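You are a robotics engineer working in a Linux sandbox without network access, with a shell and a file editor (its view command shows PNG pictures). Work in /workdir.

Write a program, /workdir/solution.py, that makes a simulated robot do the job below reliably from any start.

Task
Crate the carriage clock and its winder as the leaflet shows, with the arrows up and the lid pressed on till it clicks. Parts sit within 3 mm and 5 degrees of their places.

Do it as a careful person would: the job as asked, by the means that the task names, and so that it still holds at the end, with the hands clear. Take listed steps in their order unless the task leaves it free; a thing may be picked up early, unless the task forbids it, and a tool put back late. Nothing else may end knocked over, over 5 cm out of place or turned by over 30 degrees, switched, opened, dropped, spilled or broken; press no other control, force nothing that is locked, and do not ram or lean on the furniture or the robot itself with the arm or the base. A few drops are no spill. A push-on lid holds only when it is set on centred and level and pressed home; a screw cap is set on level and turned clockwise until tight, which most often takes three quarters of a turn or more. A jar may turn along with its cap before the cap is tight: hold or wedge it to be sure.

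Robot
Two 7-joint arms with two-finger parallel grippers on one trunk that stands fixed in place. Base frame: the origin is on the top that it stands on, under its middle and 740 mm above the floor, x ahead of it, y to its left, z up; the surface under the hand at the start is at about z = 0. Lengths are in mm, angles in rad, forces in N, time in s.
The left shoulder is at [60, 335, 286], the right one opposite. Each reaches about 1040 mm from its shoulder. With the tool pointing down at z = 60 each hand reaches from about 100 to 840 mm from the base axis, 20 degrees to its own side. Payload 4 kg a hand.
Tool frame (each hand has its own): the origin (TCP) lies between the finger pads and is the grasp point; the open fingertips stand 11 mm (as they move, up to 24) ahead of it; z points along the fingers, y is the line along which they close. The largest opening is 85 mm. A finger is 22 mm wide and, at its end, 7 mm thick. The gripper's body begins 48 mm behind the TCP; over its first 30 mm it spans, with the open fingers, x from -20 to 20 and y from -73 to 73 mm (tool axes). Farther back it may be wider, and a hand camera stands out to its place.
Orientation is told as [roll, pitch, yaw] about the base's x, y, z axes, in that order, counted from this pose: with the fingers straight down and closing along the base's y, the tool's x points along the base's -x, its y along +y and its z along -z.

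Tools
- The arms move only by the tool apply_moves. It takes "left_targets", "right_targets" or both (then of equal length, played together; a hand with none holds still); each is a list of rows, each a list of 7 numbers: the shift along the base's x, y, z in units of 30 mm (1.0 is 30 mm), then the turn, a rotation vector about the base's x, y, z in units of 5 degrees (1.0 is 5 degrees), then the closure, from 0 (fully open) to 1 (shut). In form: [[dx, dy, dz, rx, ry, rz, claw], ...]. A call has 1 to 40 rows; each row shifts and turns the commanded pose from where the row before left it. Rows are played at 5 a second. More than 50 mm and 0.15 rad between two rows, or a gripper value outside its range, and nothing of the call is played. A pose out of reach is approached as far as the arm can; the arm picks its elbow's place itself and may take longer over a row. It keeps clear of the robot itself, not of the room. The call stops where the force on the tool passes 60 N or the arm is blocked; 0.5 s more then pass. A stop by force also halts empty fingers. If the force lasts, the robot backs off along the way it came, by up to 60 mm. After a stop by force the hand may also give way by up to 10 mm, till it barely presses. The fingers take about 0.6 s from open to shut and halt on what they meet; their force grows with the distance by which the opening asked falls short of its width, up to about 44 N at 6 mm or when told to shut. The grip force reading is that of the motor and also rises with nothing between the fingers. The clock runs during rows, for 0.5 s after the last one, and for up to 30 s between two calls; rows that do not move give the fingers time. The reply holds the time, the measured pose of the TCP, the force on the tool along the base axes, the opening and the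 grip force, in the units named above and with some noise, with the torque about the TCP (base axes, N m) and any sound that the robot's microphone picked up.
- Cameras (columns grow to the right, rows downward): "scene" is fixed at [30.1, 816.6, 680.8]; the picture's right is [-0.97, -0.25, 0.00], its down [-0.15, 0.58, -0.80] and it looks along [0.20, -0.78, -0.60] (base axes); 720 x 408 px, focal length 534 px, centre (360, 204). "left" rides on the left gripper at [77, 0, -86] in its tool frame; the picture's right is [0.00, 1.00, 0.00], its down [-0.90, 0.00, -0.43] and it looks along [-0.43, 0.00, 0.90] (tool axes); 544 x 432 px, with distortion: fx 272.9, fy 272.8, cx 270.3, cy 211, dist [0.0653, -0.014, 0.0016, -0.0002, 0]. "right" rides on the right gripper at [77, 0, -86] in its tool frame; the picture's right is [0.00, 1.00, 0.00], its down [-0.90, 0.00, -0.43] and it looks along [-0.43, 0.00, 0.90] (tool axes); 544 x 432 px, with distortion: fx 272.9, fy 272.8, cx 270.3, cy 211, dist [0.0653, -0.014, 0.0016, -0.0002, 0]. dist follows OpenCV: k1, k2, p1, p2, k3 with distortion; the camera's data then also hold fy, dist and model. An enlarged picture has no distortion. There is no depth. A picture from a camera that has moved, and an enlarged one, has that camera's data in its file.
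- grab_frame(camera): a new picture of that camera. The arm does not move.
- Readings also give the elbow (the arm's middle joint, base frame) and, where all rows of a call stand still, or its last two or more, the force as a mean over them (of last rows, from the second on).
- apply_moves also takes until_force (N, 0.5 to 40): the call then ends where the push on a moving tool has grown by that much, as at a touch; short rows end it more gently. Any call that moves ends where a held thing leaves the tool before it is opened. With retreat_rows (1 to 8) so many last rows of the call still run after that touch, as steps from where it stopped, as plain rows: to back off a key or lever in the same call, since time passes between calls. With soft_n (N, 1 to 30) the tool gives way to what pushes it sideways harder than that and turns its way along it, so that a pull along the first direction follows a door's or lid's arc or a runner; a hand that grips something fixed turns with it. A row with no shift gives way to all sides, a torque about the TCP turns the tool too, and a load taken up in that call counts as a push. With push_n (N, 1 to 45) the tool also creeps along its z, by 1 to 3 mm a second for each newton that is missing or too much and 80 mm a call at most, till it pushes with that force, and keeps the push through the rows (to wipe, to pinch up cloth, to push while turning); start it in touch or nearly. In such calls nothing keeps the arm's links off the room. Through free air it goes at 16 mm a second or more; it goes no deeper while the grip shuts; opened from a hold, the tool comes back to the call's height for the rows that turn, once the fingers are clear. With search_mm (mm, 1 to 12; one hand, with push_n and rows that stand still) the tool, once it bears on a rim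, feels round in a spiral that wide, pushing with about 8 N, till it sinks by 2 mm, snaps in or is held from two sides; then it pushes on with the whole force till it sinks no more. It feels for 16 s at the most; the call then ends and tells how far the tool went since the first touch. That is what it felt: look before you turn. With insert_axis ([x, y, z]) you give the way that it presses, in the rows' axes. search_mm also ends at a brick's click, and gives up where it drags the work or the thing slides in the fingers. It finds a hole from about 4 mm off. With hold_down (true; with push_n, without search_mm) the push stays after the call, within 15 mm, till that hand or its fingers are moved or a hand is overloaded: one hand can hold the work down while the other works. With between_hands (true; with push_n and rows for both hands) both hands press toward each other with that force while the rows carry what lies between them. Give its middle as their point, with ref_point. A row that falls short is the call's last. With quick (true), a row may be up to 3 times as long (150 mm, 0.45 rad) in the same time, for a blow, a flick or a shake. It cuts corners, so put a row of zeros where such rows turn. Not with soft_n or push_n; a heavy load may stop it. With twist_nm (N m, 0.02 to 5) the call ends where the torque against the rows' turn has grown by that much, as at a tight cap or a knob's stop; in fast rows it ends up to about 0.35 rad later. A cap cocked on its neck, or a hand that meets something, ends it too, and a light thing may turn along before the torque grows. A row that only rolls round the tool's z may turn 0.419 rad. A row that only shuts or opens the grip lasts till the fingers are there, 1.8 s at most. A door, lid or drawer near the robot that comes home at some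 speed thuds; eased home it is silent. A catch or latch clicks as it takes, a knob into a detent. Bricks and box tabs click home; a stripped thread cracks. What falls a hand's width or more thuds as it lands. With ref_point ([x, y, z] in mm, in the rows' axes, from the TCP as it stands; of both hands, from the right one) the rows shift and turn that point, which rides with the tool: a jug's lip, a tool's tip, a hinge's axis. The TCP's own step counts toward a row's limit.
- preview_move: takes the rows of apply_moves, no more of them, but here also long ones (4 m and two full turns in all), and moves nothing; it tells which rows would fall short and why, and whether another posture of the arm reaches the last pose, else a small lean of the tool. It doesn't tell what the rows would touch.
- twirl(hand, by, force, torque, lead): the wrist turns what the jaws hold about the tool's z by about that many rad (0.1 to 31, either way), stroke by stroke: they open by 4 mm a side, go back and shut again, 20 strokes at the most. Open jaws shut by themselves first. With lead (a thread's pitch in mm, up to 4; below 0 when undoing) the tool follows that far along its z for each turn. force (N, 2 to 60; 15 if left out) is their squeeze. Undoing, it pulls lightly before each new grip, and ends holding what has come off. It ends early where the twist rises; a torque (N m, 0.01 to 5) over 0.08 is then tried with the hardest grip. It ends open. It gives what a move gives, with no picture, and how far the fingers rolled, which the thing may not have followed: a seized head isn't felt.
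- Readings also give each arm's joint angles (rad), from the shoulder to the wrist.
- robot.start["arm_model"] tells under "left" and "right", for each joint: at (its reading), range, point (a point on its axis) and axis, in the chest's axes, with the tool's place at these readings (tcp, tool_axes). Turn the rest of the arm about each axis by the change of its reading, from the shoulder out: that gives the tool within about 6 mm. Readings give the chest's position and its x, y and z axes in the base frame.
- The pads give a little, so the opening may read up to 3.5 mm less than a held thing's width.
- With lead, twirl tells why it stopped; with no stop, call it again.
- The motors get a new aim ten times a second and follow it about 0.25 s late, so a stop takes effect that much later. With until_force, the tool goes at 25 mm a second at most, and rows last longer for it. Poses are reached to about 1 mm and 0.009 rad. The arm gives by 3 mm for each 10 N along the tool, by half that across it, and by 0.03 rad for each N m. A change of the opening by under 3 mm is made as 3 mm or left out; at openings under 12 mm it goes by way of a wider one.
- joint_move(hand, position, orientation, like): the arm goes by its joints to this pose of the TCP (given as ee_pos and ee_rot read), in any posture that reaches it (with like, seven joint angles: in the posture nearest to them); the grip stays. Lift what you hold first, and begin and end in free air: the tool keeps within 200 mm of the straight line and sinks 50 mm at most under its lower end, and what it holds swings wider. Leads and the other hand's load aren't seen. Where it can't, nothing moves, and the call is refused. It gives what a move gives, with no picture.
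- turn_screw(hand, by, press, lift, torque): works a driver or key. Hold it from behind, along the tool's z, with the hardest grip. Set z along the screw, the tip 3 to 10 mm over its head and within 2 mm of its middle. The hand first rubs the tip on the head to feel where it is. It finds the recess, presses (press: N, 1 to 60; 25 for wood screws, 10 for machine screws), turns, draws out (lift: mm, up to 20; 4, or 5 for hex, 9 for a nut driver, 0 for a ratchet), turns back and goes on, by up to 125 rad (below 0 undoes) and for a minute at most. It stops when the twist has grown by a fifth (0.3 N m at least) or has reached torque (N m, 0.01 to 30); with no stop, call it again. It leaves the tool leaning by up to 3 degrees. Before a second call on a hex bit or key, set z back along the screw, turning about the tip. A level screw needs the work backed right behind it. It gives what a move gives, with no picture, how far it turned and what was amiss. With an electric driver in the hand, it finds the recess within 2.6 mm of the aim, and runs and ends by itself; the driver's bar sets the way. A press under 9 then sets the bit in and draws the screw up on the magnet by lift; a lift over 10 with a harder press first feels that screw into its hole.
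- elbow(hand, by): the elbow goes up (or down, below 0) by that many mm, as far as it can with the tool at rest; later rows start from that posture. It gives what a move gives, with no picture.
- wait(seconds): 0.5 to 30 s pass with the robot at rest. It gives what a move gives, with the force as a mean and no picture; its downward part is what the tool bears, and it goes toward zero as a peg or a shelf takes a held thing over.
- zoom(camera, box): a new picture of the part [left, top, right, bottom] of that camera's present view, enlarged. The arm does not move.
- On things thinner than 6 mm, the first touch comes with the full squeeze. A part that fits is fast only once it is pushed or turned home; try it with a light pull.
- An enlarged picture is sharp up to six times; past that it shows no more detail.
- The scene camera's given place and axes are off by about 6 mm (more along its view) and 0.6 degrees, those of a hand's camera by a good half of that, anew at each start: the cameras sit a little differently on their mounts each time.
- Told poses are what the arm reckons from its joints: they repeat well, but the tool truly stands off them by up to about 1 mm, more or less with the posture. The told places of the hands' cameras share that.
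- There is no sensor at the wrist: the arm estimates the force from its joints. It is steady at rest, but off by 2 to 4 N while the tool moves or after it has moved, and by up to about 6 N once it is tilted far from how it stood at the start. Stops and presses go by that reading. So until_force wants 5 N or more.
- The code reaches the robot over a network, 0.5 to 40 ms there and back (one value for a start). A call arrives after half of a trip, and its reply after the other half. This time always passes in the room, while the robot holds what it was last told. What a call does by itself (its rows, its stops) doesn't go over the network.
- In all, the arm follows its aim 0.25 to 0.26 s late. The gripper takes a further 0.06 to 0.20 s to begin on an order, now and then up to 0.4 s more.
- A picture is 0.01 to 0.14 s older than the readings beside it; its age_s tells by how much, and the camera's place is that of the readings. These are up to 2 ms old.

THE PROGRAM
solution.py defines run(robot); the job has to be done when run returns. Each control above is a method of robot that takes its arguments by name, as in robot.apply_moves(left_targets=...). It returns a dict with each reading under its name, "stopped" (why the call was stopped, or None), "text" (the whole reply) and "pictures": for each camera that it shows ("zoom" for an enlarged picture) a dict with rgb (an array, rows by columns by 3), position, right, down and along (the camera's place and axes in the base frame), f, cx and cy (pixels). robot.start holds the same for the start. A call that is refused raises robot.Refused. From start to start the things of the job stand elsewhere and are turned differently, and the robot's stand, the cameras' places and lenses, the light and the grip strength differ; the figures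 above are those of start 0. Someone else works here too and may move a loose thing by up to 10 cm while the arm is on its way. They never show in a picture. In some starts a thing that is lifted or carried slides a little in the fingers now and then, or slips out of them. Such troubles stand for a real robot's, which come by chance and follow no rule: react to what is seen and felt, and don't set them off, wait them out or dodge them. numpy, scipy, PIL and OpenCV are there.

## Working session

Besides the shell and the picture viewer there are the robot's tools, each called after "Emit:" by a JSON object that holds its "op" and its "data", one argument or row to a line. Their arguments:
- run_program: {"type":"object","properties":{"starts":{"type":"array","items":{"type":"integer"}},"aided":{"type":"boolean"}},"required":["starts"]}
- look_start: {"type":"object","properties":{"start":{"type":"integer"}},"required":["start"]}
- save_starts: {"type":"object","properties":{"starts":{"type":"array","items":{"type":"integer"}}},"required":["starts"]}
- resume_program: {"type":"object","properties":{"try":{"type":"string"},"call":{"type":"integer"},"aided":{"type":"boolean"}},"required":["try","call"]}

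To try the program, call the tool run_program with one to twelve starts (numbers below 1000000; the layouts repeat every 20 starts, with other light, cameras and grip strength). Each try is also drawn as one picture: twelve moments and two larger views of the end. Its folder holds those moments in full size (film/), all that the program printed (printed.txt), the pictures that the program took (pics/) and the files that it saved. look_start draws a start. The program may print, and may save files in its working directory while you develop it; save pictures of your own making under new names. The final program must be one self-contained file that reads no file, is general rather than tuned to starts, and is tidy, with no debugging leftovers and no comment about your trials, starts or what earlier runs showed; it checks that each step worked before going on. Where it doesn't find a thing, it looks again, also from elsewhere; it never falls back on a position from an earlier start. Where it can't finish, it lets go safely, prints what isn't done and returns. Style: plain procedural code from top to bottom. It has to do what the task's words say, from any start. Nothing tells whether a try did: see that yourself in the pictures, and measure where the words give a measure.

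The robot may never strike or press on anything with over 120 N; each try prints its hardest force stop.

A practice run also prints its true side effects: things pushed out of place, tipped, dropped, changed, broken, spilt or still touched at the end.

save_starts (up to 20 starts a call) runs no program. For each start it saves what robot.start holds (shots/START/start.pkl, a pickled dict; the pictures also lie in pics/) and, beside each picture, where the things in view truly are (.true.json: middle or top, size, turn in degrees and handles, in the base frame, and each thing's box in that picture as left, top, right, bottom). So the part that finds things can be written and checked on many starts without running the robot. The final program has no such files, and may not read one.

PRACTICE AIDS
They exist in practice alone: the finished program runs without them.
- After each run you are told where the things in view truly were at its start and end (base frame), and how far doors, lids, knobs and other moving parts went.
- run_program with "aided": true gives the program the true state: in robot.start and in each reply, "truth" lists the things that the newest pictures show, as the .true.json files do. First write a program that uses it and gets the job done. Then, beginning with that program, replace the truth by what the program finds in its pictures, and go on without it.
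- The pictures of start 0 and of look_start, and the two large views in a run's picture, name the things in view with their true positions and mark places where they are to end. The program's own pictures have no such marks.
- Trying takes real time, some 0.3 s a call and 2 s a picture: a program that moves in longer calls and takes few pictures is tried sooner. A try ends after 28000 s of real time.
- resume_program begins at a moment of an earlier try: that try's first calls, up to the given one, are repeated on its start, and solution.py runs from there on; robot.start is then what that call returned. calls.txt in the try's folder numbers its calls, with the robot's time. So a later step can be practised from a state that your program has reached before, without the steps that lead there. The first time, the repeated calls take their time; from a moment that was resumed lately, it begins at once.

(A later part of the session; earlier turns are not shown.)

View /tmp/m1.png

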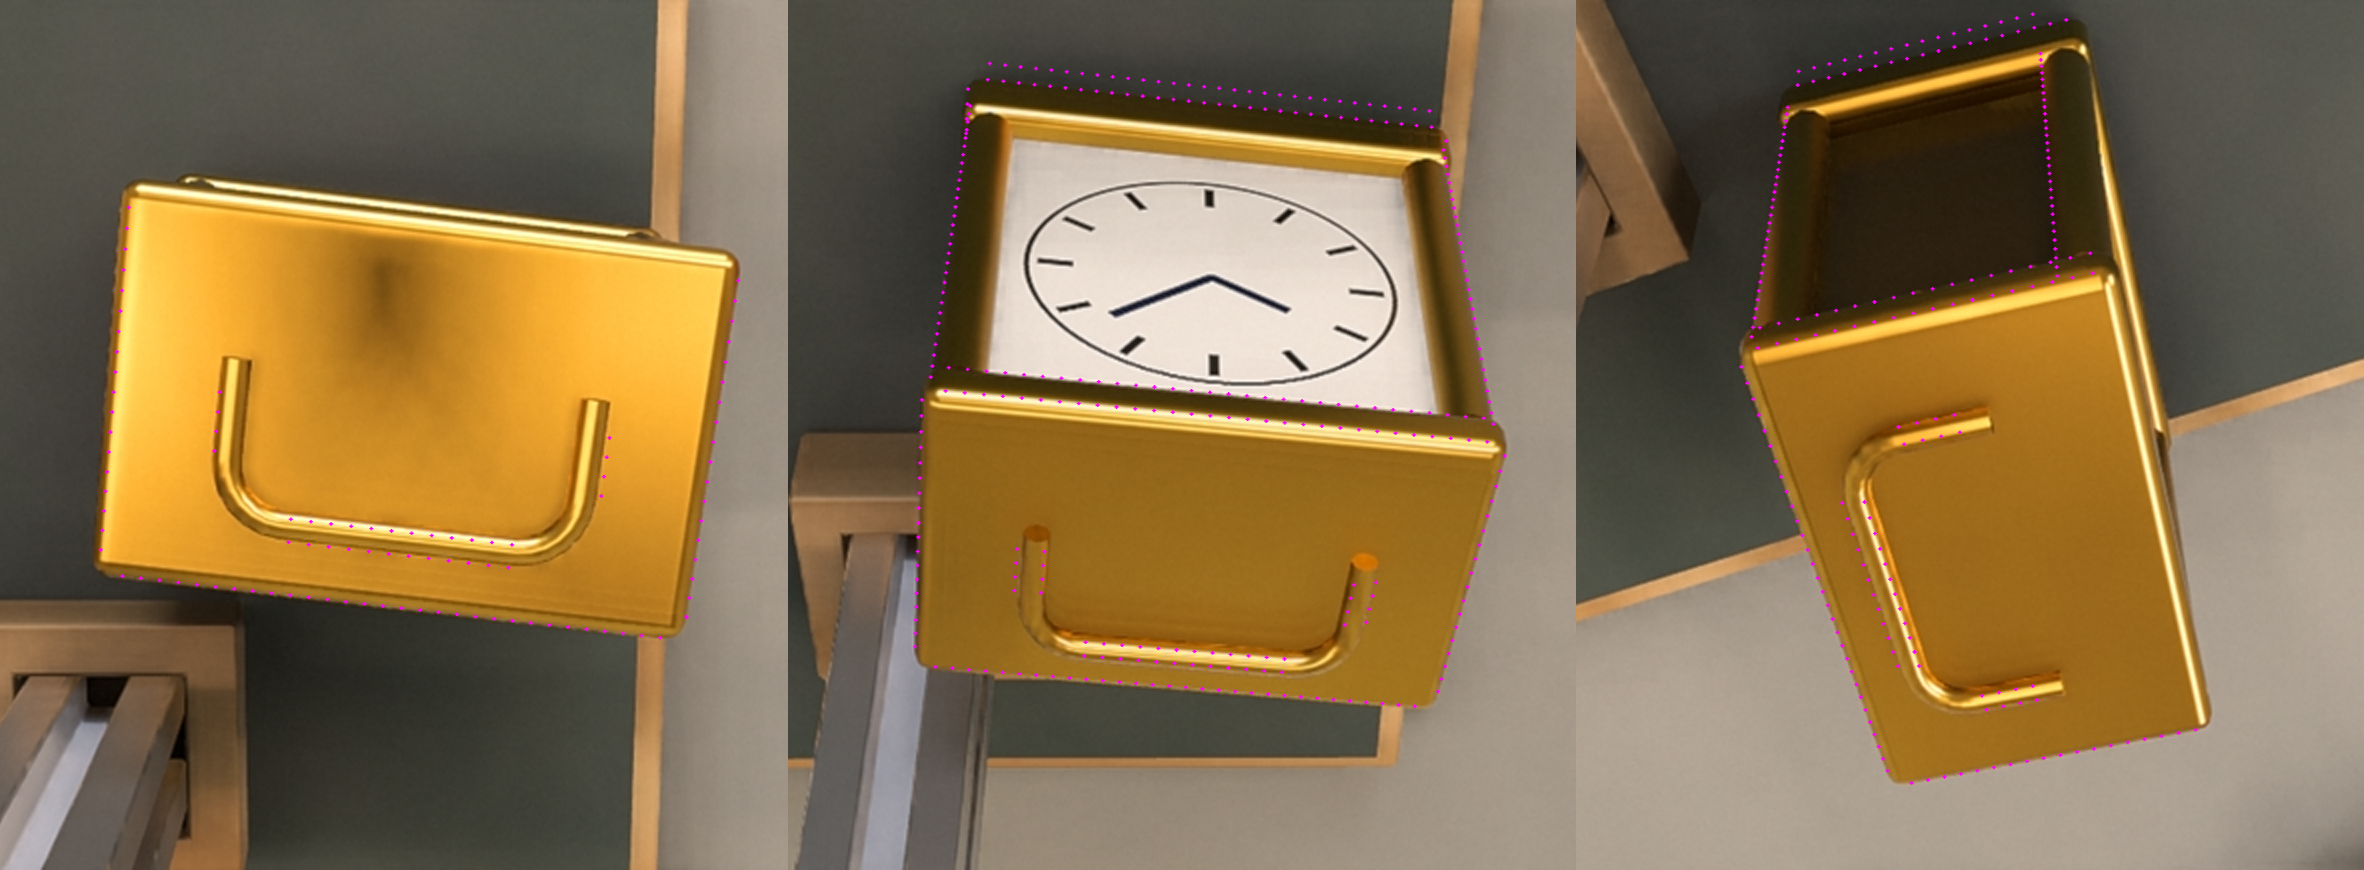

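```bash
cd /workdir; ls dev; cat dev/mk.sh; cat dev/a_head.py dev/b_geom.py dev/c_parts.py
```

```text
a_head.py
b_geom.py
c_parts.py
d_arm.py
e_edges.py
f_look.py
g_plan.py
lib0.py
mk.sh
mont.py
ortho.py
survey.pkl
x_exp.py
x_exp2.py
x_util.py
y_fake.py
y_off.py
#!/bin/bash
cd /workdir; cat dev/[a-h]_*.py > /tmp/core.py; cat /tmp/core.py dev/y_off.py > /tmp/off.py
"""Crates a carriage clock and its winder: bed, winder, clock, cap, posts, panels, lid.

Poses are 4 x 4 matrices in the robot's base frame, lengths are in mm. A part's own frame lies at
the middle of its bounding box, x along its long side, z up. The crate's frame lies on the bench
under the middle of the crate base, x to the robot's right, y away from the robot.
"""
import itertools

import cv2
import numpy as np
from scipy.sparse.csgraph import dijkstra
from scipy.spatial.transform import Rotation

X, Y, Z = np.eye(3)
SIDES = (-1, 1)


# ---------------------------------------------------------------- poses and boxes

def pose(place=(0, 0, 0), axes=np.eye(3)):
    matrix = np.eye(4)
    matrix[:3, :3], matrix[:3, 3] = axes, place
    return matrix


def turn(vector):
    return Rotation.from_rotvec(vector).as_matrix()


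def spin(degrees, axis=Z):
    return pose(axes=turn(np.radians(degrees) * axis))


def inverse(frame):
    return pose(-frame[:3, :3].T @ frame[:3, 3], frame[:3, :3].T)


def carry(frame, points):
    return np.asarray(points, float) @ frame[:3, :3].T + frame[:3, 3]


def unit(vectors):
    return vectors / (np.linalg.norm(vectors, axis=-1, keepdims=True) + 1e-12)


def difference(start, end):
    """The shift and the rotation vector that lead from one pose to another."""
    return end[:3, 3] - start[:3, 3], Rotation.from_matrix(end[:3, :3] @ start[:3, :3].T).as_rotvec()


def apart(one, other):
    """How far two poses differ, in mm and in degrees."""
    shift, rotation = difference(one, other)
    return np.linalg.norm(shift), np.degrees(np.linalg.norm(rotation))


def tilt_of(frame):
    return np.degrees(np.arccos(np.clip(frame[2, 2], -1, 1)))


def yaw_of(frame):
    return np.degrees(np.arctan2(frame[1, 0], frame[0, 0]))


def box(middle, size):
    return (*middle, *(np.array(size) / 2))


def span(x, y, z):
    return box([np.mean(x), np.mean(y), np.mean(z)], [np.ptp(x), np.ptp(y), np.ptp(z)])


def placed(frame, boxes):
    """Boxes given in a frame, as rows of middle, half sizes and axes in the base frame."""
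    boxes = np.array(boxes, float).reshape(-1, 6)
    return np.hstack([carry(frame, boxes[:, :3]), boxes[:, 3:], np.tile(frame[:3, :3].ravel(), (len(boxes), 1))])


NOTHING = np.zeros((0, 15))


def moved(frames, boxes):
    """Placed boxes carried by each of several frames."""
    result = np.empty((len(frames), *boxes.shape))
    result[..., :3] = boxes[:, :3] @ frames[:, :3, :3].transpose(0, 2, 1) + frames[:, None, :3, 3]
    result[..., 3:6] = boxes[:, 3:6]
    result[..., 6:] = (frames[:, None, :3, :3] @ boxes[:, 6:].reshape(-1, 3, 3)).reshape(len(frames), -1, 9)
    return result


def distances(points, boxes):
    """From each point to each box."""
    local = np.einsum('pbj,bjk->pbk', points[:, None] - boxes[:, :3], boxes[:, 6:].reshape(-1, 3, 3))
    return np.linalg.norm(np.maximum(np.abs(local) - boxes[:, 3:6], 0), axis=2)


def clearance(frames, boxes, obstacles, enough=25):
    """For each frame, the least gap between the boxes that it carries and the obstacles."""
    mine = moved(frames, boxes).reshape(-1, 15)
    near, other = np.nonzero(distances(mine[:, :3], obstacles)
                             < np.linalg.norm(mine[:, 3:6], axis=1)[:, None] + enough)
    a, b = mine[near], obstacles[other]
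    axes_a, axes_b = (v[:, 6:].reshape(-1, 3, 3).transpose(0, 2, 1) for v in (a, b))
    lines = unit(np.concatenate([axes_a, axes_b, np.cross(axes_a[:, :, None], axes_b[:, None]).reshape(-1, 9, 3)], 1))
    gaps = (np.abs(lines @ (b[:, :3] - a[:, :3])[..., None])
            - np.abs(lines @ axes_a.transpose(0, 2, 1)) @ a[:, 3:6, None]
            - np.abs(lines @ axes_b.transpose(0, 2, 1)) @ b[:, 3:6, None])[..., 0]
    gaps[np.linalg.norm(lines, axis=2) < 0.99] = -np.inf
    least = np.full(len(frames), float(enough))
    np.minimum.at(least, near // len(boxes), gaps.max(1))
    return least


# ---------------------------------------------------------------- the parts and the room

MAT, DECK, RIM = 14, 54, 149        # heights of the board's mat, the base's deck and the posts' tops
SOCKETS = [(72 * a, 43 * b) for b in (1, -1) for a in (1, -1)]


def rounded(radius, boxes):
    return [(*entry, radius) for entry in boxes]


def slotted(x, y, z, floor, holes):
    """A block with square-cornered holes, given by their x and y ranges, that reach down to a floor."""
    xs, ys = (sorted({*limits, *(v for hole in holes for v in hole[k])}) for k, limits in enumerate((x, y)))
    cells = itertools.product(itertools.pairwise(xs), itertools.pairwise(ys))
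    return [span(x, y, (z[0], floor))] + [
        span(u, v, (floor, z[1])) for u, v in cells
        if not any(a[0] < np.mean(u) < a[1] and b[0] < np.mean(v) < b[1] for a, b in holes)]


# size: the bounding box; solids: rounded boxes; holds: closing axis, width and the point for the pads
KINDS = {
    'base': dict(size=(184, 126, 46), solids=rounded(0.6, slotted(
        (-92, 92), (-63, 63), (22, DECK), 30, [((x - 10.4, x + 10.4), (y - 10.4, y + 10.4)) for x, y in SOCKETS]))),
    'bed': dict(size=(118, 58, 30), holds=[(Y, 58, (x, 0, 5)) for x in (0, -20, 20, -40, 40)],
                solids=rounded(0.6, slotted((-59, 59), (-29, 29), (-15, 15), -5,
                                            [((-32, 32), (-21, 21)), ((42.5, 51.5), (-4.5, 4.5))]))),
    'winder': dict(size=(24, 7, 50), holds=[(Y, 4, (0, 0, 19)), (X, 24, (0, 0, 20))],
                   solids=rounded(0.6, [span((-12, 12), (-2, 2), (11, 25))]) + rounded(3.5, [span((-3.5, 3.5), (-3.5, 3.5), (-25, 5))])),
    'clock': dict(size=(62, 40, 72), holds=[(Y, 40, (x, 0, z)) for x in (0, -14, 14) for z in (22, 30)]
                  + [(X, 62, (0, y, z)) for y in (0, -8, 8) for z in (12, 22, 30)],
                  solids=rounded(1.5, [span((-31, 31), (-20, 20), (-36, 34))])),
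    'cap': dict(size=(84, 58, 23), holds=[(Y, 58, (x, 0, z)) for x in (0, -18, 18) for z in (2, 6)],
                solids=rounded(0.6, [box((0, 0, 0), (84, 58, 23))])),
    'post': dict(size=(20, 20, 119), holds=[(axis, 20, (0, 0, z)) for axis in (X, Y) for z in (42, 25)],
                 solids=rounded(0.4, [box((0, 0, 0), (8, 8, 119))]
                                + [box((6.6 * a, 6.6 * b, 0), (6.8, 6.8, 119)) for a in SIDES for b in SIDES])),
    'long panel': dict(size=(134, 5, 94), holds=[(Y, 5, (0, 0, 41))], solids=rounded(0.5, [box((0, 0, 0), (134, 5, 94))])),
    'short panel': dict(size=(76, 5, 94), holds=[(Y, 5, (0, 0, 34))], solids=rounded(0.5, [box((0, 0, 0), (76, 5, 94))])),
    'lid': dict(size=(176, 118, 34), holds=[(Y, 20, (x, 0, z)) for x in (0, -15, 15) for z in (12, 16)],
                solids=rounded(0.6, [span((-88, 88), (-59, 59), (-9, -1)), span((-55, 55), (-10, 10), (-1, 17))])),
}
for shape in KINDS.values():
    shape['hull'] = [box((0, 0, 0), shape['size'])]
KINDS['winder']['hull'] = [span((-12, 12), (-2, 2), (5, 25)), span((-3.5, 3.5), (-3.5, 3.5), (-25, 5))]
KINDS['lid']['hull'] = [span((-88, 88), (-59, 59), (-17, -1)), span((-55, 55), (-10, 10), (-1, 17))]

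# name: kind, its place in the finished crate, and where the job board keeps it (None: it lies loose)
PARTS = {
    'foam bed': ('bed', pose((0, 0, DECK + 15)), None),
    'winder': ('winder', pose((47, 0, 89)), pose((-345, -85, 43))),
    'clock': ('clock', pose((0, 0, 100)), None),
    'foam cap': ('cap', pose((0, 0, 135.5)), None),
    **{f'post {i + 1}': ('post', pose((*SOCKETS[i], RIM - 59.5)), pose((-170 - 65 * i, 100, 77.5))) for i in range(4)},
    'far panel': ('long panel', pose((0, 43, DECK + 47)), pose((210, 60, MAT + 47))),
    'near panel': ('long panel', pose((0, -43, DECK + 47)), pose((210, 115, MAT + 47))),
    'left panel': ('short panel', pose((-72, 0, DECK + 47)) @ spin(90), pose((355, 60, MAT + 47))),
    'right panel': ('short panel', pose((72, 0, DECK + 47)) @ spin(90), pose((355, 115, MAT + 47))),
    'lid': ('lid', pose((0, 0, RIM + 9)), None),
}

BOARD = span((-440, 440), (-155, 155), (0, MAT))
FIXTURES = ([span((-92, 92), (-63, 63), (MAT, DECK))]
            + [span((s * 62, s * 101), (t * 33, t * 72), (MAT, 30)) for s in SIDES for t in SIDES]
            + [box((-170 - 65 * i, 100, 22), (34, 34, 16)) for i in range(4)] + [box((-345, -85, 22), (22, 22, 16))]
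            + [box((x + s * reach, y, 20), (16, 20, 12)) for x, reach in ((210, 45), (355, 19)) for y in (60, 115)
               for s in SIDES])
ROOM = np.vstack([
    placed(pose(), [span((-900, 900), (60, 420), (654, 1200)), span((-900, 900), (64, 105), (642, 654))]    # shelf
           + [span((x - 14, x + 14), (105, 420), (615, 654)) for x in (-775, -262, 262, 775)]               # brackets
           + [span((-900, 900), (400, 500), (0, 1200)), span((820, 900), (-900, 500), (0, 1200)),           # walls
              span((-800, -510), (-180, 180), (0, 80)), span((490, 760), (-180, 180), (0, 110))]),          # cloths
    placed(pose((0, 172, 0)) @ spin(-27, X), [span((-320, 320), (0, 10), (0, 300))])])                      # leaflet
BENCH = placed(pose(), [span((-1500, 1500), (-1500, 1500), (-50, 0))])
ROBOT = placed(pose(), [box((60, 330 * s, 170), (96, 96, 340)) for s in SIDES]
               + [box((0, 0, 50), (90, 90, 100)), span((-90, 65), (-32, 32), (70, 130)), span((-110, 35), (-25, 25), (130, 420))])

state = {}      # 'crate': its pose; 'parts': the poses of the parts found; 'left', 'right': the hands


def shape_of(name):
    return KINDS[PARTS[name][0]]


def obstacles(without=(), floor=True):
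    """Everything known that stands still, as placed boxes."""
    found = [ROBOT] + [BENCH] * floor
    if state['crate'] is None:
        found += [placed(pose(), [span((345, 900), (-1200, 1200), (642, 1200)), span((90, 700), (-1200, 1200), (0, 150))])]
    else:
        found += [moved(state['crate'][None], ROOM)[0], placed(state['crate'], FIXTURES + [BOARD] * floor)]
    found += [placed(frame, shape_of(name)['hull']) for name, frame in state['parts'].items() if name not in without]
    return np.vstack(found)
```

```bash
cd /workdir; cat dev/d_arm.py
```

```text
# ---------------------------------------------------------------- the arms

HANDS = {'left': 1, 'right': -1}
DOWN = np.diag([-1.0, 1.0, -1.0])   # the tool's axes at roll, pitch and yaw of zero
UPPER_ARM, FOREARM, WRIST = 420.8, 314.3, 309.5
STROKE = 85


def fingertip(opening):
    """How far the fingertips stand ahead of the TCP."""
    return np.sqrt(57.15 ** 2 - (opening / 2 - 5) ** 2) - 32.1


def gripper(opening):
    """The hand as boxes in the tool frame."""
    tip, half = fingertip(opening), opening / 2
    boxes = [span((-20, 20), (-40, 40), (-78, -48)), span((-39, 39), (-42, 42), (-170, -78)),
             span((-58, -28), (-16, 16), (-115, -73)), span((60, 103), (-16, 16), (-119, -75)),
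             span((30, 86), (-46, 46), (-168, -132))]
    for s in SIDES:
        boxes += [span((-11, 11), (s * half, s * (half + 7.5)), (tip - 6, tip)),
                  span((-11, 11), (s * half, s * (half + 15)), (tip - 39, tip - 6)),
                  span((-18, 18), (s * half, s * (half + 36)), (tip - 66, tip - 39)),
                  span((-18, 18), (s * 30, s * max(half + 35, 66)), (tip - 106, tip - 60))]
    return placed(pose(), boxes)


def posture(hand, tools):
    """The joint angles that reach tool poses with the elbow up, and their least margin to a joint's end (rad)."""
    side = HANDS[hand]
    reach = tools[:, :3, 3] - WRIST * tools[:, :3, 2] - (60, 330 * side, 286)
    length = np.linalg.norm(reach, axis=1)
    heading = np.arctan2(reach[:, 1], reach[:, 0])
    bend = np.arccos(np.clip((length ** 2 - UPPER_ARM ** 2 - FOREARM ** 2) / (2 * UPPER_ARM * FOREARM), -1, 1))
    lean = np.arccos(reach[:, 2] / length) - np.arctan2(FOREARM * np.sin(bend), UPPER_ARM + FOREARM * np.cos(bend))
    local = Rotation.from_euler('ZY', np.c_[heading, lean + bend]).inv().as_matrix() @ tools[:, :3, :3]
    swing = np.arctan2(local[:, 1, 2], local[:, 0, 2])
    nod = np.arccos(np.clip(local[:, 2, 2], -1, 1))
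    roll = np.arctan2(-local[:, 2, 1], local[:, 2, 0])
    margin = np.min([2 - np.abs(heading), 3 * (2.53 - bend), bend - 0.25, 1.9 - np.abs(swing), 2.04 - nod, nod - 0.05,
                     3.05 - np.abs(roll)], axis=0)
    return np.c_[-side * heading, lean, 0 * lean, bend, side * swing, nod, side * roll], margin


def forward(hand, joints):
    """The tool poses for joint angles, and points along the arm from the shoulder to the hand."""
    side = HANDS[hand]
    angles = joints * (-side, 1, side, 1, side, 1, side) + (0, 0, 0, 0, 0, 0, np.pi)
    upper = Rotation.from_euler('ZYZ', angles[:, :3]).as_matrix()
    fore = upper @ Rotation.from_euler('YZ', angles[:, 3:5]).as_matrix()
    shoulder = np.tile((60.0, 330 * side, 286), (len(joints), 1))
    elbow = shoulder + UPPER_ARM * upper[:, :, 2]
    wrist = elbow + FOREARM * fore[:, :, 2]
    tools = np.tile(np.eye(4), (len(joints), 1, 1))
    tools[:, :3, :3] = fore @ Rotation.from_euler('YZ', angles[:, 5:]).as_matrix()
    tools[:, :3, 3] = wrist + WRIST * tools[:, :3, 2]
    points = [np.linspace(shoulder, elbow, 7)[3:], np.linspace(elbow, wrist, 7)[1:],
              np.linspace(wrist, wrist + 140 * tools[:, :3, 2], 4)[1:]]
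    return tools, np.concatenate(points).transpose(1, 0, 2)


def arm_gaps(points, boxes):
    """For each posture, the gap between the arm's links and the boxes."""
    return distances(points.reshape(-1, 3), boxes).min(1).reshape(len(points), -1).min(1) - 48


def arm_fits(hand, tools, boxes):
    """For each tool pose, whether the arm reaches it with its links clear of the boxes."""
    joints, margin = posture(hand, tools)
    return (margin > 0.15) & (arm_gaps(forward(hand, joints)[1], boxes) > 8)


def other(hand):
    return 'left' if hand == 'right' else 'right'


def arm_boxes(hand):
    """An arm as it stands, for the other one to keep clear of."""
    points = forward(hand, state[hand]['joints'][None])[1][0]
    return np.vstack([placed(pose(), [box(point, (110, 110, 110)) for point in points]),
                      moved(state[hand]['at'][None], hand_boxes(hand))[0]])


def hand_boxes(hand):
    """The hand with what it holds, in the tool frame."""
    arm = state[hand]
    boxes = gripper(arm['opening'])
    if arm['load']:
        boxes = np.vstack([boxes, placed(arm['grip'], shape_of(arm['load'])['hull'])])
    return boxes


def note(reply):
    """Keeps the readings of a reply."""
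    for hand in HANDS:
        axes = Rotation.from_euler('xyz', reply[hand + '_ee_rot']).as_matrix() @ DOWN
        state[hand].update(at=pose(reply[hand + '_ee_pos'], axes), opening=reply[hand + '_opening'],
                           force=np.array(reply[hand + '_contact_force']), joints=np.array(reply[hand + '_joint angles']))
    return reply


def shift_hand(robot, hand, target, step=25, rest=0, opening=None, **options):
    """A straight move in rows of at most step mm, then so many rows at rest. Returns the reply."""
    arm = state[hand]
    if opening is not None:
        arm['closure'] = float(np.clip(1 - opening / STROKE, 0, 1))
    shift, rotation = difference(arm['aim'], target)
    count = min(int(max(np.linalg.norm(shift) / step, np.linalg.norm(rotation) / 0.1)) + 1, 40 - rest)
    row = [*(shift / 30 / count).tolist(), *(np.degrees(rotation) / 5 / count).tolist(), arm['closure']]
    rows = [row] * count + [[0.0] * 6 + row[6:]] * rest
    reply = note(robot.apply_moves(**{hand + '_targets': rows}, **options))
    arm['aim'] = arm['at'] if reply['stopped'] or 'out of reach' in reply['text'] else target
    return reply


def set_fingers(robot, hand, opening):
    return shift_hand(robot, hand, state[hand]['aim'], opening=opening)


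def raised(frames, height):
    return pose((0, 0, height)) @ frames


def backed(tools, length):
    return tools @ pose((0, 0, -length))


def sweep(hand, start, end):
    """Tool poses and arm points along a move by the joints; None if the robot would take another way."""
    count = int(np.abs(end - start).max() / 0.03) + 2
    tools, points = forward(hand, np.linspace(start, end, count))
    places = tools[:, :3, 3]
    along = unit(places[-1] - places[0])
    astray = (places - places[0]) - np.outer(np.clip((places - places[0]) @ along, 0, None), along)
    if np.linalg.norm(astray, axis=1).max() > 160 or places[:, 2].min() < min(places[0, 2], places[-1, 2]) - 35:
        return None
    return tools, points


def route(hand, end, world, margin):
    """Poses by way of which the joints take a hand to the end, clear of the world; None if none are found."""
    arm, boxes, chance = state[hand], hand_boxes(hand), np.random.default_rng(0)
    ends = np.array([arm['at'], end])
    mixed = arm['joints'] + chance.uniform(-0.4, 1.4, (160, 1)).clip(0, 1) * (posture(hand, ends)[0][1] - arm['joints'])
    mixed[::3, 6] += chance.normal(0, 0.7, len(mixed[::3]))
    stops = forward(hand, mixed)[0]
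    stops[::4, :3, :3] = turn(-0.3 * Y) @ stops[::4, :3, :3]
    stops[:, :3, 3] += chance.normal((-25, 0, 50), 55, (len(stops), 3))
    stops = np.concatenate([ends, *(raised(ends, height) for height in (30, 60, 100, 150)), stops])
    joints, spare = posture(hand, stops)
    joints[0], spare[0] = arm['joints'], 1
    tight = np.array([clearance(ends, boxes, world), arm_gaps(forward(hand, joints[:2])[1], world)]) - 1.5

    def clear(tools, points):
        away = np.linalg.norm(tools[:, None, :3, 3] - ends[:, :3, 3], axis=2)
        needed = np.min(tight[:, None] + np.maximum(away - 10, 0) / 15, axis=2).clip(None, margin)
        return (clearance(tools, boxes, world) >= needed[0]) & (arm_gaps(points, world) >= needed[1])

    usable = (spare > 0.05) & clear(stops, forward(hand, joints)[1])
    costs = np.where(usable & usable[:, None], np.abs(joints - joints[:, None]).max(2) + 0.4, np.inf)
    checked = set()
    while len(checked) < 500:
        lengths, previous = dijkstra(costs, indices=1, return_predecessors=True)
        if np.isinf(lengths[0]):
            break
        path = [0]
        while path[-1] != 1:
            path.append(previous[path[-1]])
        for a, b in itertools.pairwise(path):
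            if (a, b) not in checked:
                checked.add((a, b))
                leg = sweep(hand, joints[a], joints[b])
                if leg is None or not clear(*leg).all():
                    costs[a, b] = costs[b, a] = np.inf
                    break
        else:
            return stops[path[1:]]
    return None


def surroundings(hand):
    return np.vstack([obstacles([state[hand]['load']]), arm_boxes(other(hand))])


def travel(robot, hand, target):
    """Takes a hand to a pose through free air. Returns whether it got there with what it holds."""
    arm = state[hand]
    if max(apart(arm['at'], target)) < 2:
        return True
    for margin in (15, 7):
        corners = route(hand, target, surroundings(hand), margin)
        if corners is not None:
            break
    else:
        return False
    for corner in corners:
        try:
            reply = note(robot.joint_move(
                hand=hand, position=corner[:3, 3].tolist(), like=posture(hand, corner[None])[0][0].tolist(),
                orientation=Rotation.from_matrix(corner[:3, :3] @ DOWN).as_euler('xyz').tolist()))
        except robot.Refused:
            return False
        arm['aim'] = arm['at'] if reply['stopped'] else corner
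        if reply['stopped']:
            return False
    return True


def upright(place, yaw, pitch=0):
    """A tool pose with the fingers down."""
    return pose(place, (spin(yaw) @ spin(pitch, Y))[:3, :3] @ DOWN)


def feasible(hand, tools, gap):
    """Those of some tool poses at which hand and arm stand free, with the joint travel to each."""
    world = obstacles([state[hand]['load']])
    tools = tools[arm_fits(hand, tools, world)]
    tools = tools[clearance(tools, hand_boxes(hand), world) > gap] if len(tools) else tools
    return tools, np.abs(posture(hand, tools)[0] - state[hand]['joints']).max(1) if len(tools) else np.zeros(0)


def park(robot, hand):
    """Swings an arm out to its own side, as far as the room allows."""
    roll = np.clip(state[hand]['joints'][6], -2.7, 2.7)
    tools = forward(hand, np.array([(-heading, 0, 0, 1.95, 0, 1.19, roll) for heading in (1.2, 0.9, 0.6, 0.3, 0)]))[0]
    return any(travel(robot, hand, tool) for tool in feasible(hand, tools, 20)[0])


def draw_back(robot):
    """Brings both hands out from under the shelf, low enough to pass below its edge."""
    for hand, arm in ((hand, state[hand]) for hand in HANDS):
        place = arm['at'][:3, 3]
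        if place[0] > 290:
            for x in (place[0], 270):
                shift_hand(robot, hand, pose((x, place[1], 225), arm['aim'][:3, :3]), step=35)
```

```bash
cd /workdir; cat dev/e_edges.py dev/f_look.py dev/g_plan.py
```

```text
# ---------------------------------------------------------------- measuring poses by their edges

def within(points, boxes):
    return (np.abs(points[:, None] - boxes[:, :3]) < boxes[:, 3:6]).all(2).any(1)


def outline(solids, spacing):
    """Points on the outer edges of a union of rounded boxes, as rows of place, two face normals and radius."""
    solids, rows = np.array(solids, float), []
    for solid, k, a, b in itertools.product(solids, range(3), SIDES, SIDES):
        along, one, two = np.roll(np.eye(3), -k, 0) * [[1], [a], [b]]
        length = solid[3 + k] - min(solid[6], 1) - 0.5
        count = max(round(2 * length / spacing), 2) if length > 1 else 0
        for share in (np.arange(count) + 0.5) / count * 2 - 1:
            rows.append([*(solid[:3] + (one + two) * solid[3:6] + along * length * share), *one, *two, solid[6]])
    rows = np.array(rows)
    buried = [within(rows[:, :3] + 0.1 * (a * rows[:, 3:6] + b * rows[:, 6:9]), solids) for a, b in ((1, 1), (1, -1), (-1, 1))]
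    return rows[~np.any(buried, axis=0)]


def shaded(eye, points, boxes):
    """Whether a box lies between the eye and each point."""
    axes = boxes[:, 6:].reshape(-1, 3, 3)
    origin = np.einsum('bj,bjk->bk', eye - boxes[:, :3], axes)
    ray = ((points - eye) @ axes.transpose(1, 0, 2).reshape(3, -1)).reshape(len(points), len(boxes), 3) + 1e-9
    ends = np.stack([(side * boxes[:, 3:6] - origin) / ray for side in SIDES])
    enters, leaves = ends.min(0).max(2), ends.max(0).min(2)
    return ((0 < enters) & (enters < np.minimum(leaves, 1))).any(1)


def project(view, points):
    """The pixels of points, and their depths."""
    local = carry(inverse(view['at']), points)
    return view['f'] * local[..., :2] / np.maximum(local[..., 2:], 1) + view['centre'], local[..., 2]


def in_picture(view, pixels, border=4):
    return ((pixels > border) & (pixels < np.array(view['rgb'].shape[1::-1]) - 1 - border)).all(-1)


def seen_edges(view, shape, frame, blockers):
    """The points of a shape's edges that a view shows, and the edges' directions."""
    edges, eye = shape['edges'], view['at'][:3, 3]
    points, radius = carry(frame, edges[:, :3]), edges[:, 9:]
    one, two = edges[:, 3:6] @ frame[:3, :3].T, edges[:, 6:9] @ frame[:3, :3].T
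    along, sight = np.cross(one, two), unit(eye - points)
    facing = np.array([(sight * normal).sum(1) for normal in (one, two)])
    crease = facing.min(0) > 0
    outward = unit(np.cross(along, sight))
    outward *= np.sign((outward * (one + two)).sum(1, keepdims=True))
    keep = np.where(crease, (facing.min(0) > 0.12) & (radius[:, 0] < 2.5), facing.max(0) > 0.05)
    keep &= in_picture(view, project(view, points)[0])
    own = placed(frame, np.array(shape['solids'])[:, :6])
    keep[keep] = ~shaded(eye, (points + 0.3 * (one + two))[keep], np.vstack([own, blockers]))
    points += radius * (np.where(crease[:, None], unit(one + two), outward) - one - two)
    return points[keep], along[keep]


def displaced(pivot, change):
    """The motion by a shift and a rotation vector, both given in the pivot's frame."""
    return pivot @ pose(change[:3], turn(change[3:])) @ inverse(pivot)


def edge_profiles(view, points, along, pivot, step, count):
    """Across each edge point: the picture's contrast in steps of so many pixels, and how motions move the point."""
    pixels, depth = project(view, points)
    tangent = unit(project(view, points + along)[0] - pixels)
    normal = tangent[:, ::-1] * (1, -1)
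    image = cv2.GaussianBlur(view['rgb'], (0, 0), max(0.6 * step, 0.7))
    line = pixels[:, None] + normal[:, None] * step * np.arange(-count - 1, count + 2)[:, None]
    colours = np.mean([cv2.remap(image, (line + tangent[:, None] * slide).astype(np.float32), None, cv2.INTER_LINEAR,
                                 borderMode=cv2.BORDER_REPLICATE) for slide in (-3, -1.5, 0, 1.5, 3)], axis=0)
    contrast = np.linalg.norm(colours[:, 2:] - colours[:, :-2], axis=2) / (colours.mean((1, 2))[:, None] + 30)
    rays = np.c_[normal, -(normal * (pixels - view['centre'])).sum(1) / view['f']] * view['f'] / depth[:, None]
    rays = rays @ view['at'][:3, :3].T @ pivot[:3, :3]
    return contrast, np.c_[rays, np.cross(carry(inverse(pivot), points), rays)] / step


def hunt(contrast, slopes, centre):
    """The change, in units of the expected spread, that lays most edge points on contrast."""
    chance, count = np.random.default_rng(0), contrast.shape[1] // 2
    strength = (contrast / (contrast + 0.15)).astype(np.float32)
    best, scatter = np.zeros(6), np.eye(6)
    for blur in (2.0, 1.2, 0.8, 0.5):
        soft = np.pad(cv2.GaussianBlur(strength, (9, 1), blur), ((0, 0), (1, 1)))
        tries = np.vstack([best, chance.multivariate_normal(best, scatter, 1500)])
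        columns = np.clip(np.rint(tries @ slopes.T).astype(int) + count + 1, 0, 2 * count + 2)
        score = soft[np.arange(len(soft)), columns].mean(1) - 0.002 * ((tries + centre) ** 2).sum(1)
        order = np.argsort(-score)
        best, scatter = tries[order[0]], 0.7 * np.cov(tries[order[:40]].T) + 0.02 * scatter
    return best


def nearest_edges(contrast):
    """For each profile, how many steps away its best edge lies, and how clear that is (0 to 1)."""
    count, rows = contrast.shape[1] // 2, np.arange(len(contrast))
    inner = contrast[:, 1:-1]
    peaks = inner * (inner >= contrast[:, :-2]) * (inner > contrast[:, 2:])
    best = np.argmax(peaks * np.exp(-np.linspace(-1.5, 1.5, 2 * count - 1) ** 2), axis=1)
    before, peak, after = (contrast[rows, best + k] for k in range(3))
    offset = best + 1 - count + np.clip(0.5 * (after - before) / (2 * peak - before - after + 1e-9), -0.5, 0.5)
    return offset, np.clip((peaks[rows, best] - 0.03) / 0.09, 0, 1)


def fit(views, shape, frame, spread, blockers, pivot=None):
    """Fits a shape's pose to the edges in some views.

    spread tells how far off the given pose may be, along and about the pivot's axes (mm, degrees).
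    Returns the pose, the share of its edge points that the views confirm, and their number.
    """
    pivot = pose(frame[:3, 3]) if pivot is None else pivot
    spread = np.r_[spread[:3], np.radians(spread[3:])]
    change = np.zeros(6)
    for share in (1, 0.4, 0, 0, 0):
        motion, found = displaced(pivot, change * spread), []
        for view in views:
            points, along = seen_edges(view, shape, motion @ frame, np.vstack([blockers, view['hand']]))
            if len(points) > 3:
                scale = view['f'] / project(view, points)[1].mean()
                reach = 2.5 * scale * (spread[:3].max() + spread[3:].max() * np.linalg.norm(shape['size']) / 4)
                step = max(share * reach / 30, 0.15 * scale, 0.7)
                contrast, slopes = edge_profiles(view, points, along, motion @ pivot, step, 30 if share else 7)
                found.append((contrast, slopes * spread))
        if not found:
            return frame, 0, 0
        contrast, slopes = (np.vstack(column) for column in zip(*found))
        if share:
            change += share * hunt(contrast, share * slopes, change / share if share == 1 else np.zeros(6))
            continue
        offset, clearness = nearest_edges(contrast)
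        update = np.zeros(6)
        for width in (3, 1.5, 1):
            weight = clearness / (1 + ((offset - slopes @ update) / width) ** 2) * min(30 / len(offset), 0.5)
            update = np.linalg.solve(slopes.T * weight @ slopes + np.eye(6), slopes.T * weight @ offset - change)
        change += update
    support = np.mean(np.minimum(2 * clearness, 1) * (np.abs(offset - slopes @ update) < 2.5))
    return displaced(pivot, change * spread) @ frame, support, len(offset)


# ---------------------------------------------------------------- looking

def camera_of(picture):
    return pose(picture['position'], np.c_[picture['right'], picture['down'], picture['along']])


def look(robot, hand, points=None):
    """A picture by a hand's camera, enlarged round some points if any are given."""
    arm = state[hand]
    size = np.array(arm['lens']['rgb'].shape[1::-1])
    low, high = np.zeros(2), size
    if points is not None:
        pixels = project(dict(arm['lens'], at=arm['at'] @ arm['mount']), points)[0].clip(0, size)
        extent = size * np.clip(((np.ptp(pixels, axis=0) + 30) / size).max(), 1 / 6, 1)
        low = np.clip((pixels.min(0) + pixels.max(0) - extent) / 2, 0, size - extent)
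        high = low + extent
    picture = robot.zoom(camera=hand, box=np.r_[low, high].astype(int).tolist())['pictures']['zoom']
    return dict(rgb=picture['rgb'].astype(np.float32), at=arm['at'] @ arm['mount'], f=picture['f'],
                centre=np.array([picture['cx'], picture['cy']]), hand=moved(arm['at'][None], hand_boxes(hand))[0])


def finger_marks(half):
    """The edges of the open finger pads and of the pale strips beside them, in the tool frame."""
    lines = [((11, 1.45, -25), (11, 1.45, 4), X, -Y, 0, 10), ((11, 6.5, -25), (11, 6.5, -4), X, Y, 0, 8),
             ((11, 2, -26.5), (11, 5.5, -26.5), X, -Z, 0, 5), ((-11, 0, -24), (-11, 0, 3), -X, -Y, 0, 10),
             ((-5, 0, 11), (5, 0, 11), Z, -Y, 0, 5), ((11, 1, 11), (11, 5.5, 11), X, Z, 5, 5)]
    edges = np.array([[*(point + half * Y), *one, *two, radius] for start, end, one, two, radius, count in lines
                      for point in np.linspace(start, end, count)])
    return dict(size=(22, 100, 38), solids=[(0, 0, -300, 1, 1, 1, 0)], edges=np.vstack([edges, edges * ([1, -1, 1] * 3 + [1])]))


def calibrate(robot, hand):
    """Finds how a hand's camera sits on its mount, from where it sees the open fingers. Returns whether it did."""
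    arm = state[hand]
    view = dict(look(robot, hand, carry(arm['at'], [(11, 55, -28), (11, -55, -28), (-11, 0, -28), (11, 0, 11)])), hand=NOTHING)
    fits = [fit([view], finger_marks(arm['opening'] / 2), pose(offset * view['at'][:3, 2]) @ arm['at'],
                (3.5, 3.5, 3.5, 0.25, 0.25, 0.25), NOTHING, view['at']) for offset in (0, -4, 4, -8, 8, -12, 12)]
    tool, support, _ = max(fits, key=lambda result: result[1])
    if support > 0.85:
        arm['mount'] = inverse(tool) @ view['at']
    return support > 0.85


def go_and_see(robot, point, distance, hands=HANDS):
    """Takes the camera that is nearest to it to a plain view of a point. Returns that hand, or None."""
    options = []
    for hand in hands:
        tools = np.array([upright((0, 0, 0), yaw, pitch) for yaw in range(0, 360, 15) for pitch in (20, 0, -15, -30)])
        cameras = tools @ state[hand]['mount']
        sights = cameras[:, :3, :3] @ unit(np.array([0, -0.25, 1]))
        tools[:, :3, 3] = point - distance * sights - cameras[:, :3, 3]
        for tool, way in zip(*feasible(hand, tools, 20)):
            eye = (tool @ state[hand]['mount'])[:3, 3]
            options.append((way + 2 * np.arccos(unit(eye - point)[2]), hand, tool))
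    for _, hand, tool in sorted(options, key=lambda option: option[0])[:6]:
        if clearance(tool[None], hand_boxes(hand), arm_boxes(other(hand)), 80)[0] < 80:
            park(robot, other(hand))
        if travel(robot, hand, tool):
            return hand
    return None


def begin(robot):
    state.clear()
    state.update(crate=None, parts={}, busy='left', **{hand: dict(load=None, closure=0.0) for hand in HANDS})
    note(robot.start)
    for hand in HANDS:
        picture = robot.start['pictures'][hand]
        state[hand].update(aim=state[hand]['at'], mount=inverse(state[hand]['at']) @ camera_of(picture),
                           lens=dict(rgb=picture['rgb'], f=picture['f'], centre=np.array([picture['cx'], picture['cy']])))


# ---------------------------------------------------------------- choosing a grasp

def grasps(name):
    """Ways to hold a part, grouped by width: the tool's poses in the part's frame and what each costs."""
    shape, groups = shape_of(name), {}
    for rank, (axis, width, point) in enumerate(shape['holds']):
        for angle, flip in itertools.product(range(-180, 180, 15), SIDES):
            ahead = turn(np.radians(angle) * axis) @ -Z
            tool = pose(point - ahead * (fingertip(width) - 10), np.c_[np.cross(flip * axis, ahead), flip * axis, ahead])
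            groups.setdefault(width, []).append((tool, 0.15 * rank))
    for width, group in groups.items():
        tools, costs = (np.array(column) for column in zip(*group))
        clear = clearance(tools, gripper(width + 4), placed(pose(), shape['hull'])) > 1
        yield width, tools[clear], costs[clear]


def slant(tools):
    return np.degrees(np.arccos(np.clip(-tools[..., 2, 2], -1, 1)))


def choices(name, goal, depth, short=0):
    """Grasps that can take a part from where it is to the goal, best first, as (hand, grasp, width, opening)."""
    world, around = obstacles([name]), obstacles([name], floor=False)
    found = []
    for width, tools, costs in grasps(name):
        picks, puts = state['parts'][name] @ tools, raised(goal @ tools, short)
        keep = (slant(picks) < 62) & (slant(puts) < 62)
        tools, costs, picks, puts = tools[keep], costs[keep], picks[keep], puts[keep]
        if not keep.any():
            continue
        costs = costs + slant(puts) / 10 + slant(picks) / 25
        stops = [picks, backed(picks, 50), raised(picks, 45), puts, backed(puts, 40), raised(puts, depth + 10)]
        at_goal = np.min([clearance(backed(puts, v), gripper(width + 8), world) for v in (0, 20, 40)], axis=0)
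        for slack in (22, 14, 8):
            opening = min(width + slack, STROKE)
            room = np.min([clearance(backed(picks, v), gripper(opening), around) for v in (0, 25, 50)], axis=0)
            fits = (room > 2) & (at_goal > 1) & (clearance(picks, gripper(width), world) > 1)
            for hand in HANDS:
                margin = np.min([posture(hand, stop)[1] for stop in stops], axis=0)
                good = fits & np.all([arm_fits(hand, stop, world) for stop in stops], axis=0)
                rolls = [state[hand]['joints'][6]] + [posture(hand, stop)[0][:, 6] for stop in (picks, puts)]
                total = 0.1 * (np.abs(rolls[1] - rolls[0]) + np.abs(rolls[2] - rolls[1]))
                total += costs + (22 - slack) / 20 + np.maximum(8 - room, 0) / 4 + 3 * np.maximum(0.5 - margin, 0)
                found += [(total[i] + 0.5 * (hand != state['busy']), hand, tools[i], width, opening)
                          for i in np.flatnonzero(good)]
    return [entry[1:] for entry in sorted(found, key=lambda entry: entry[0])]
```

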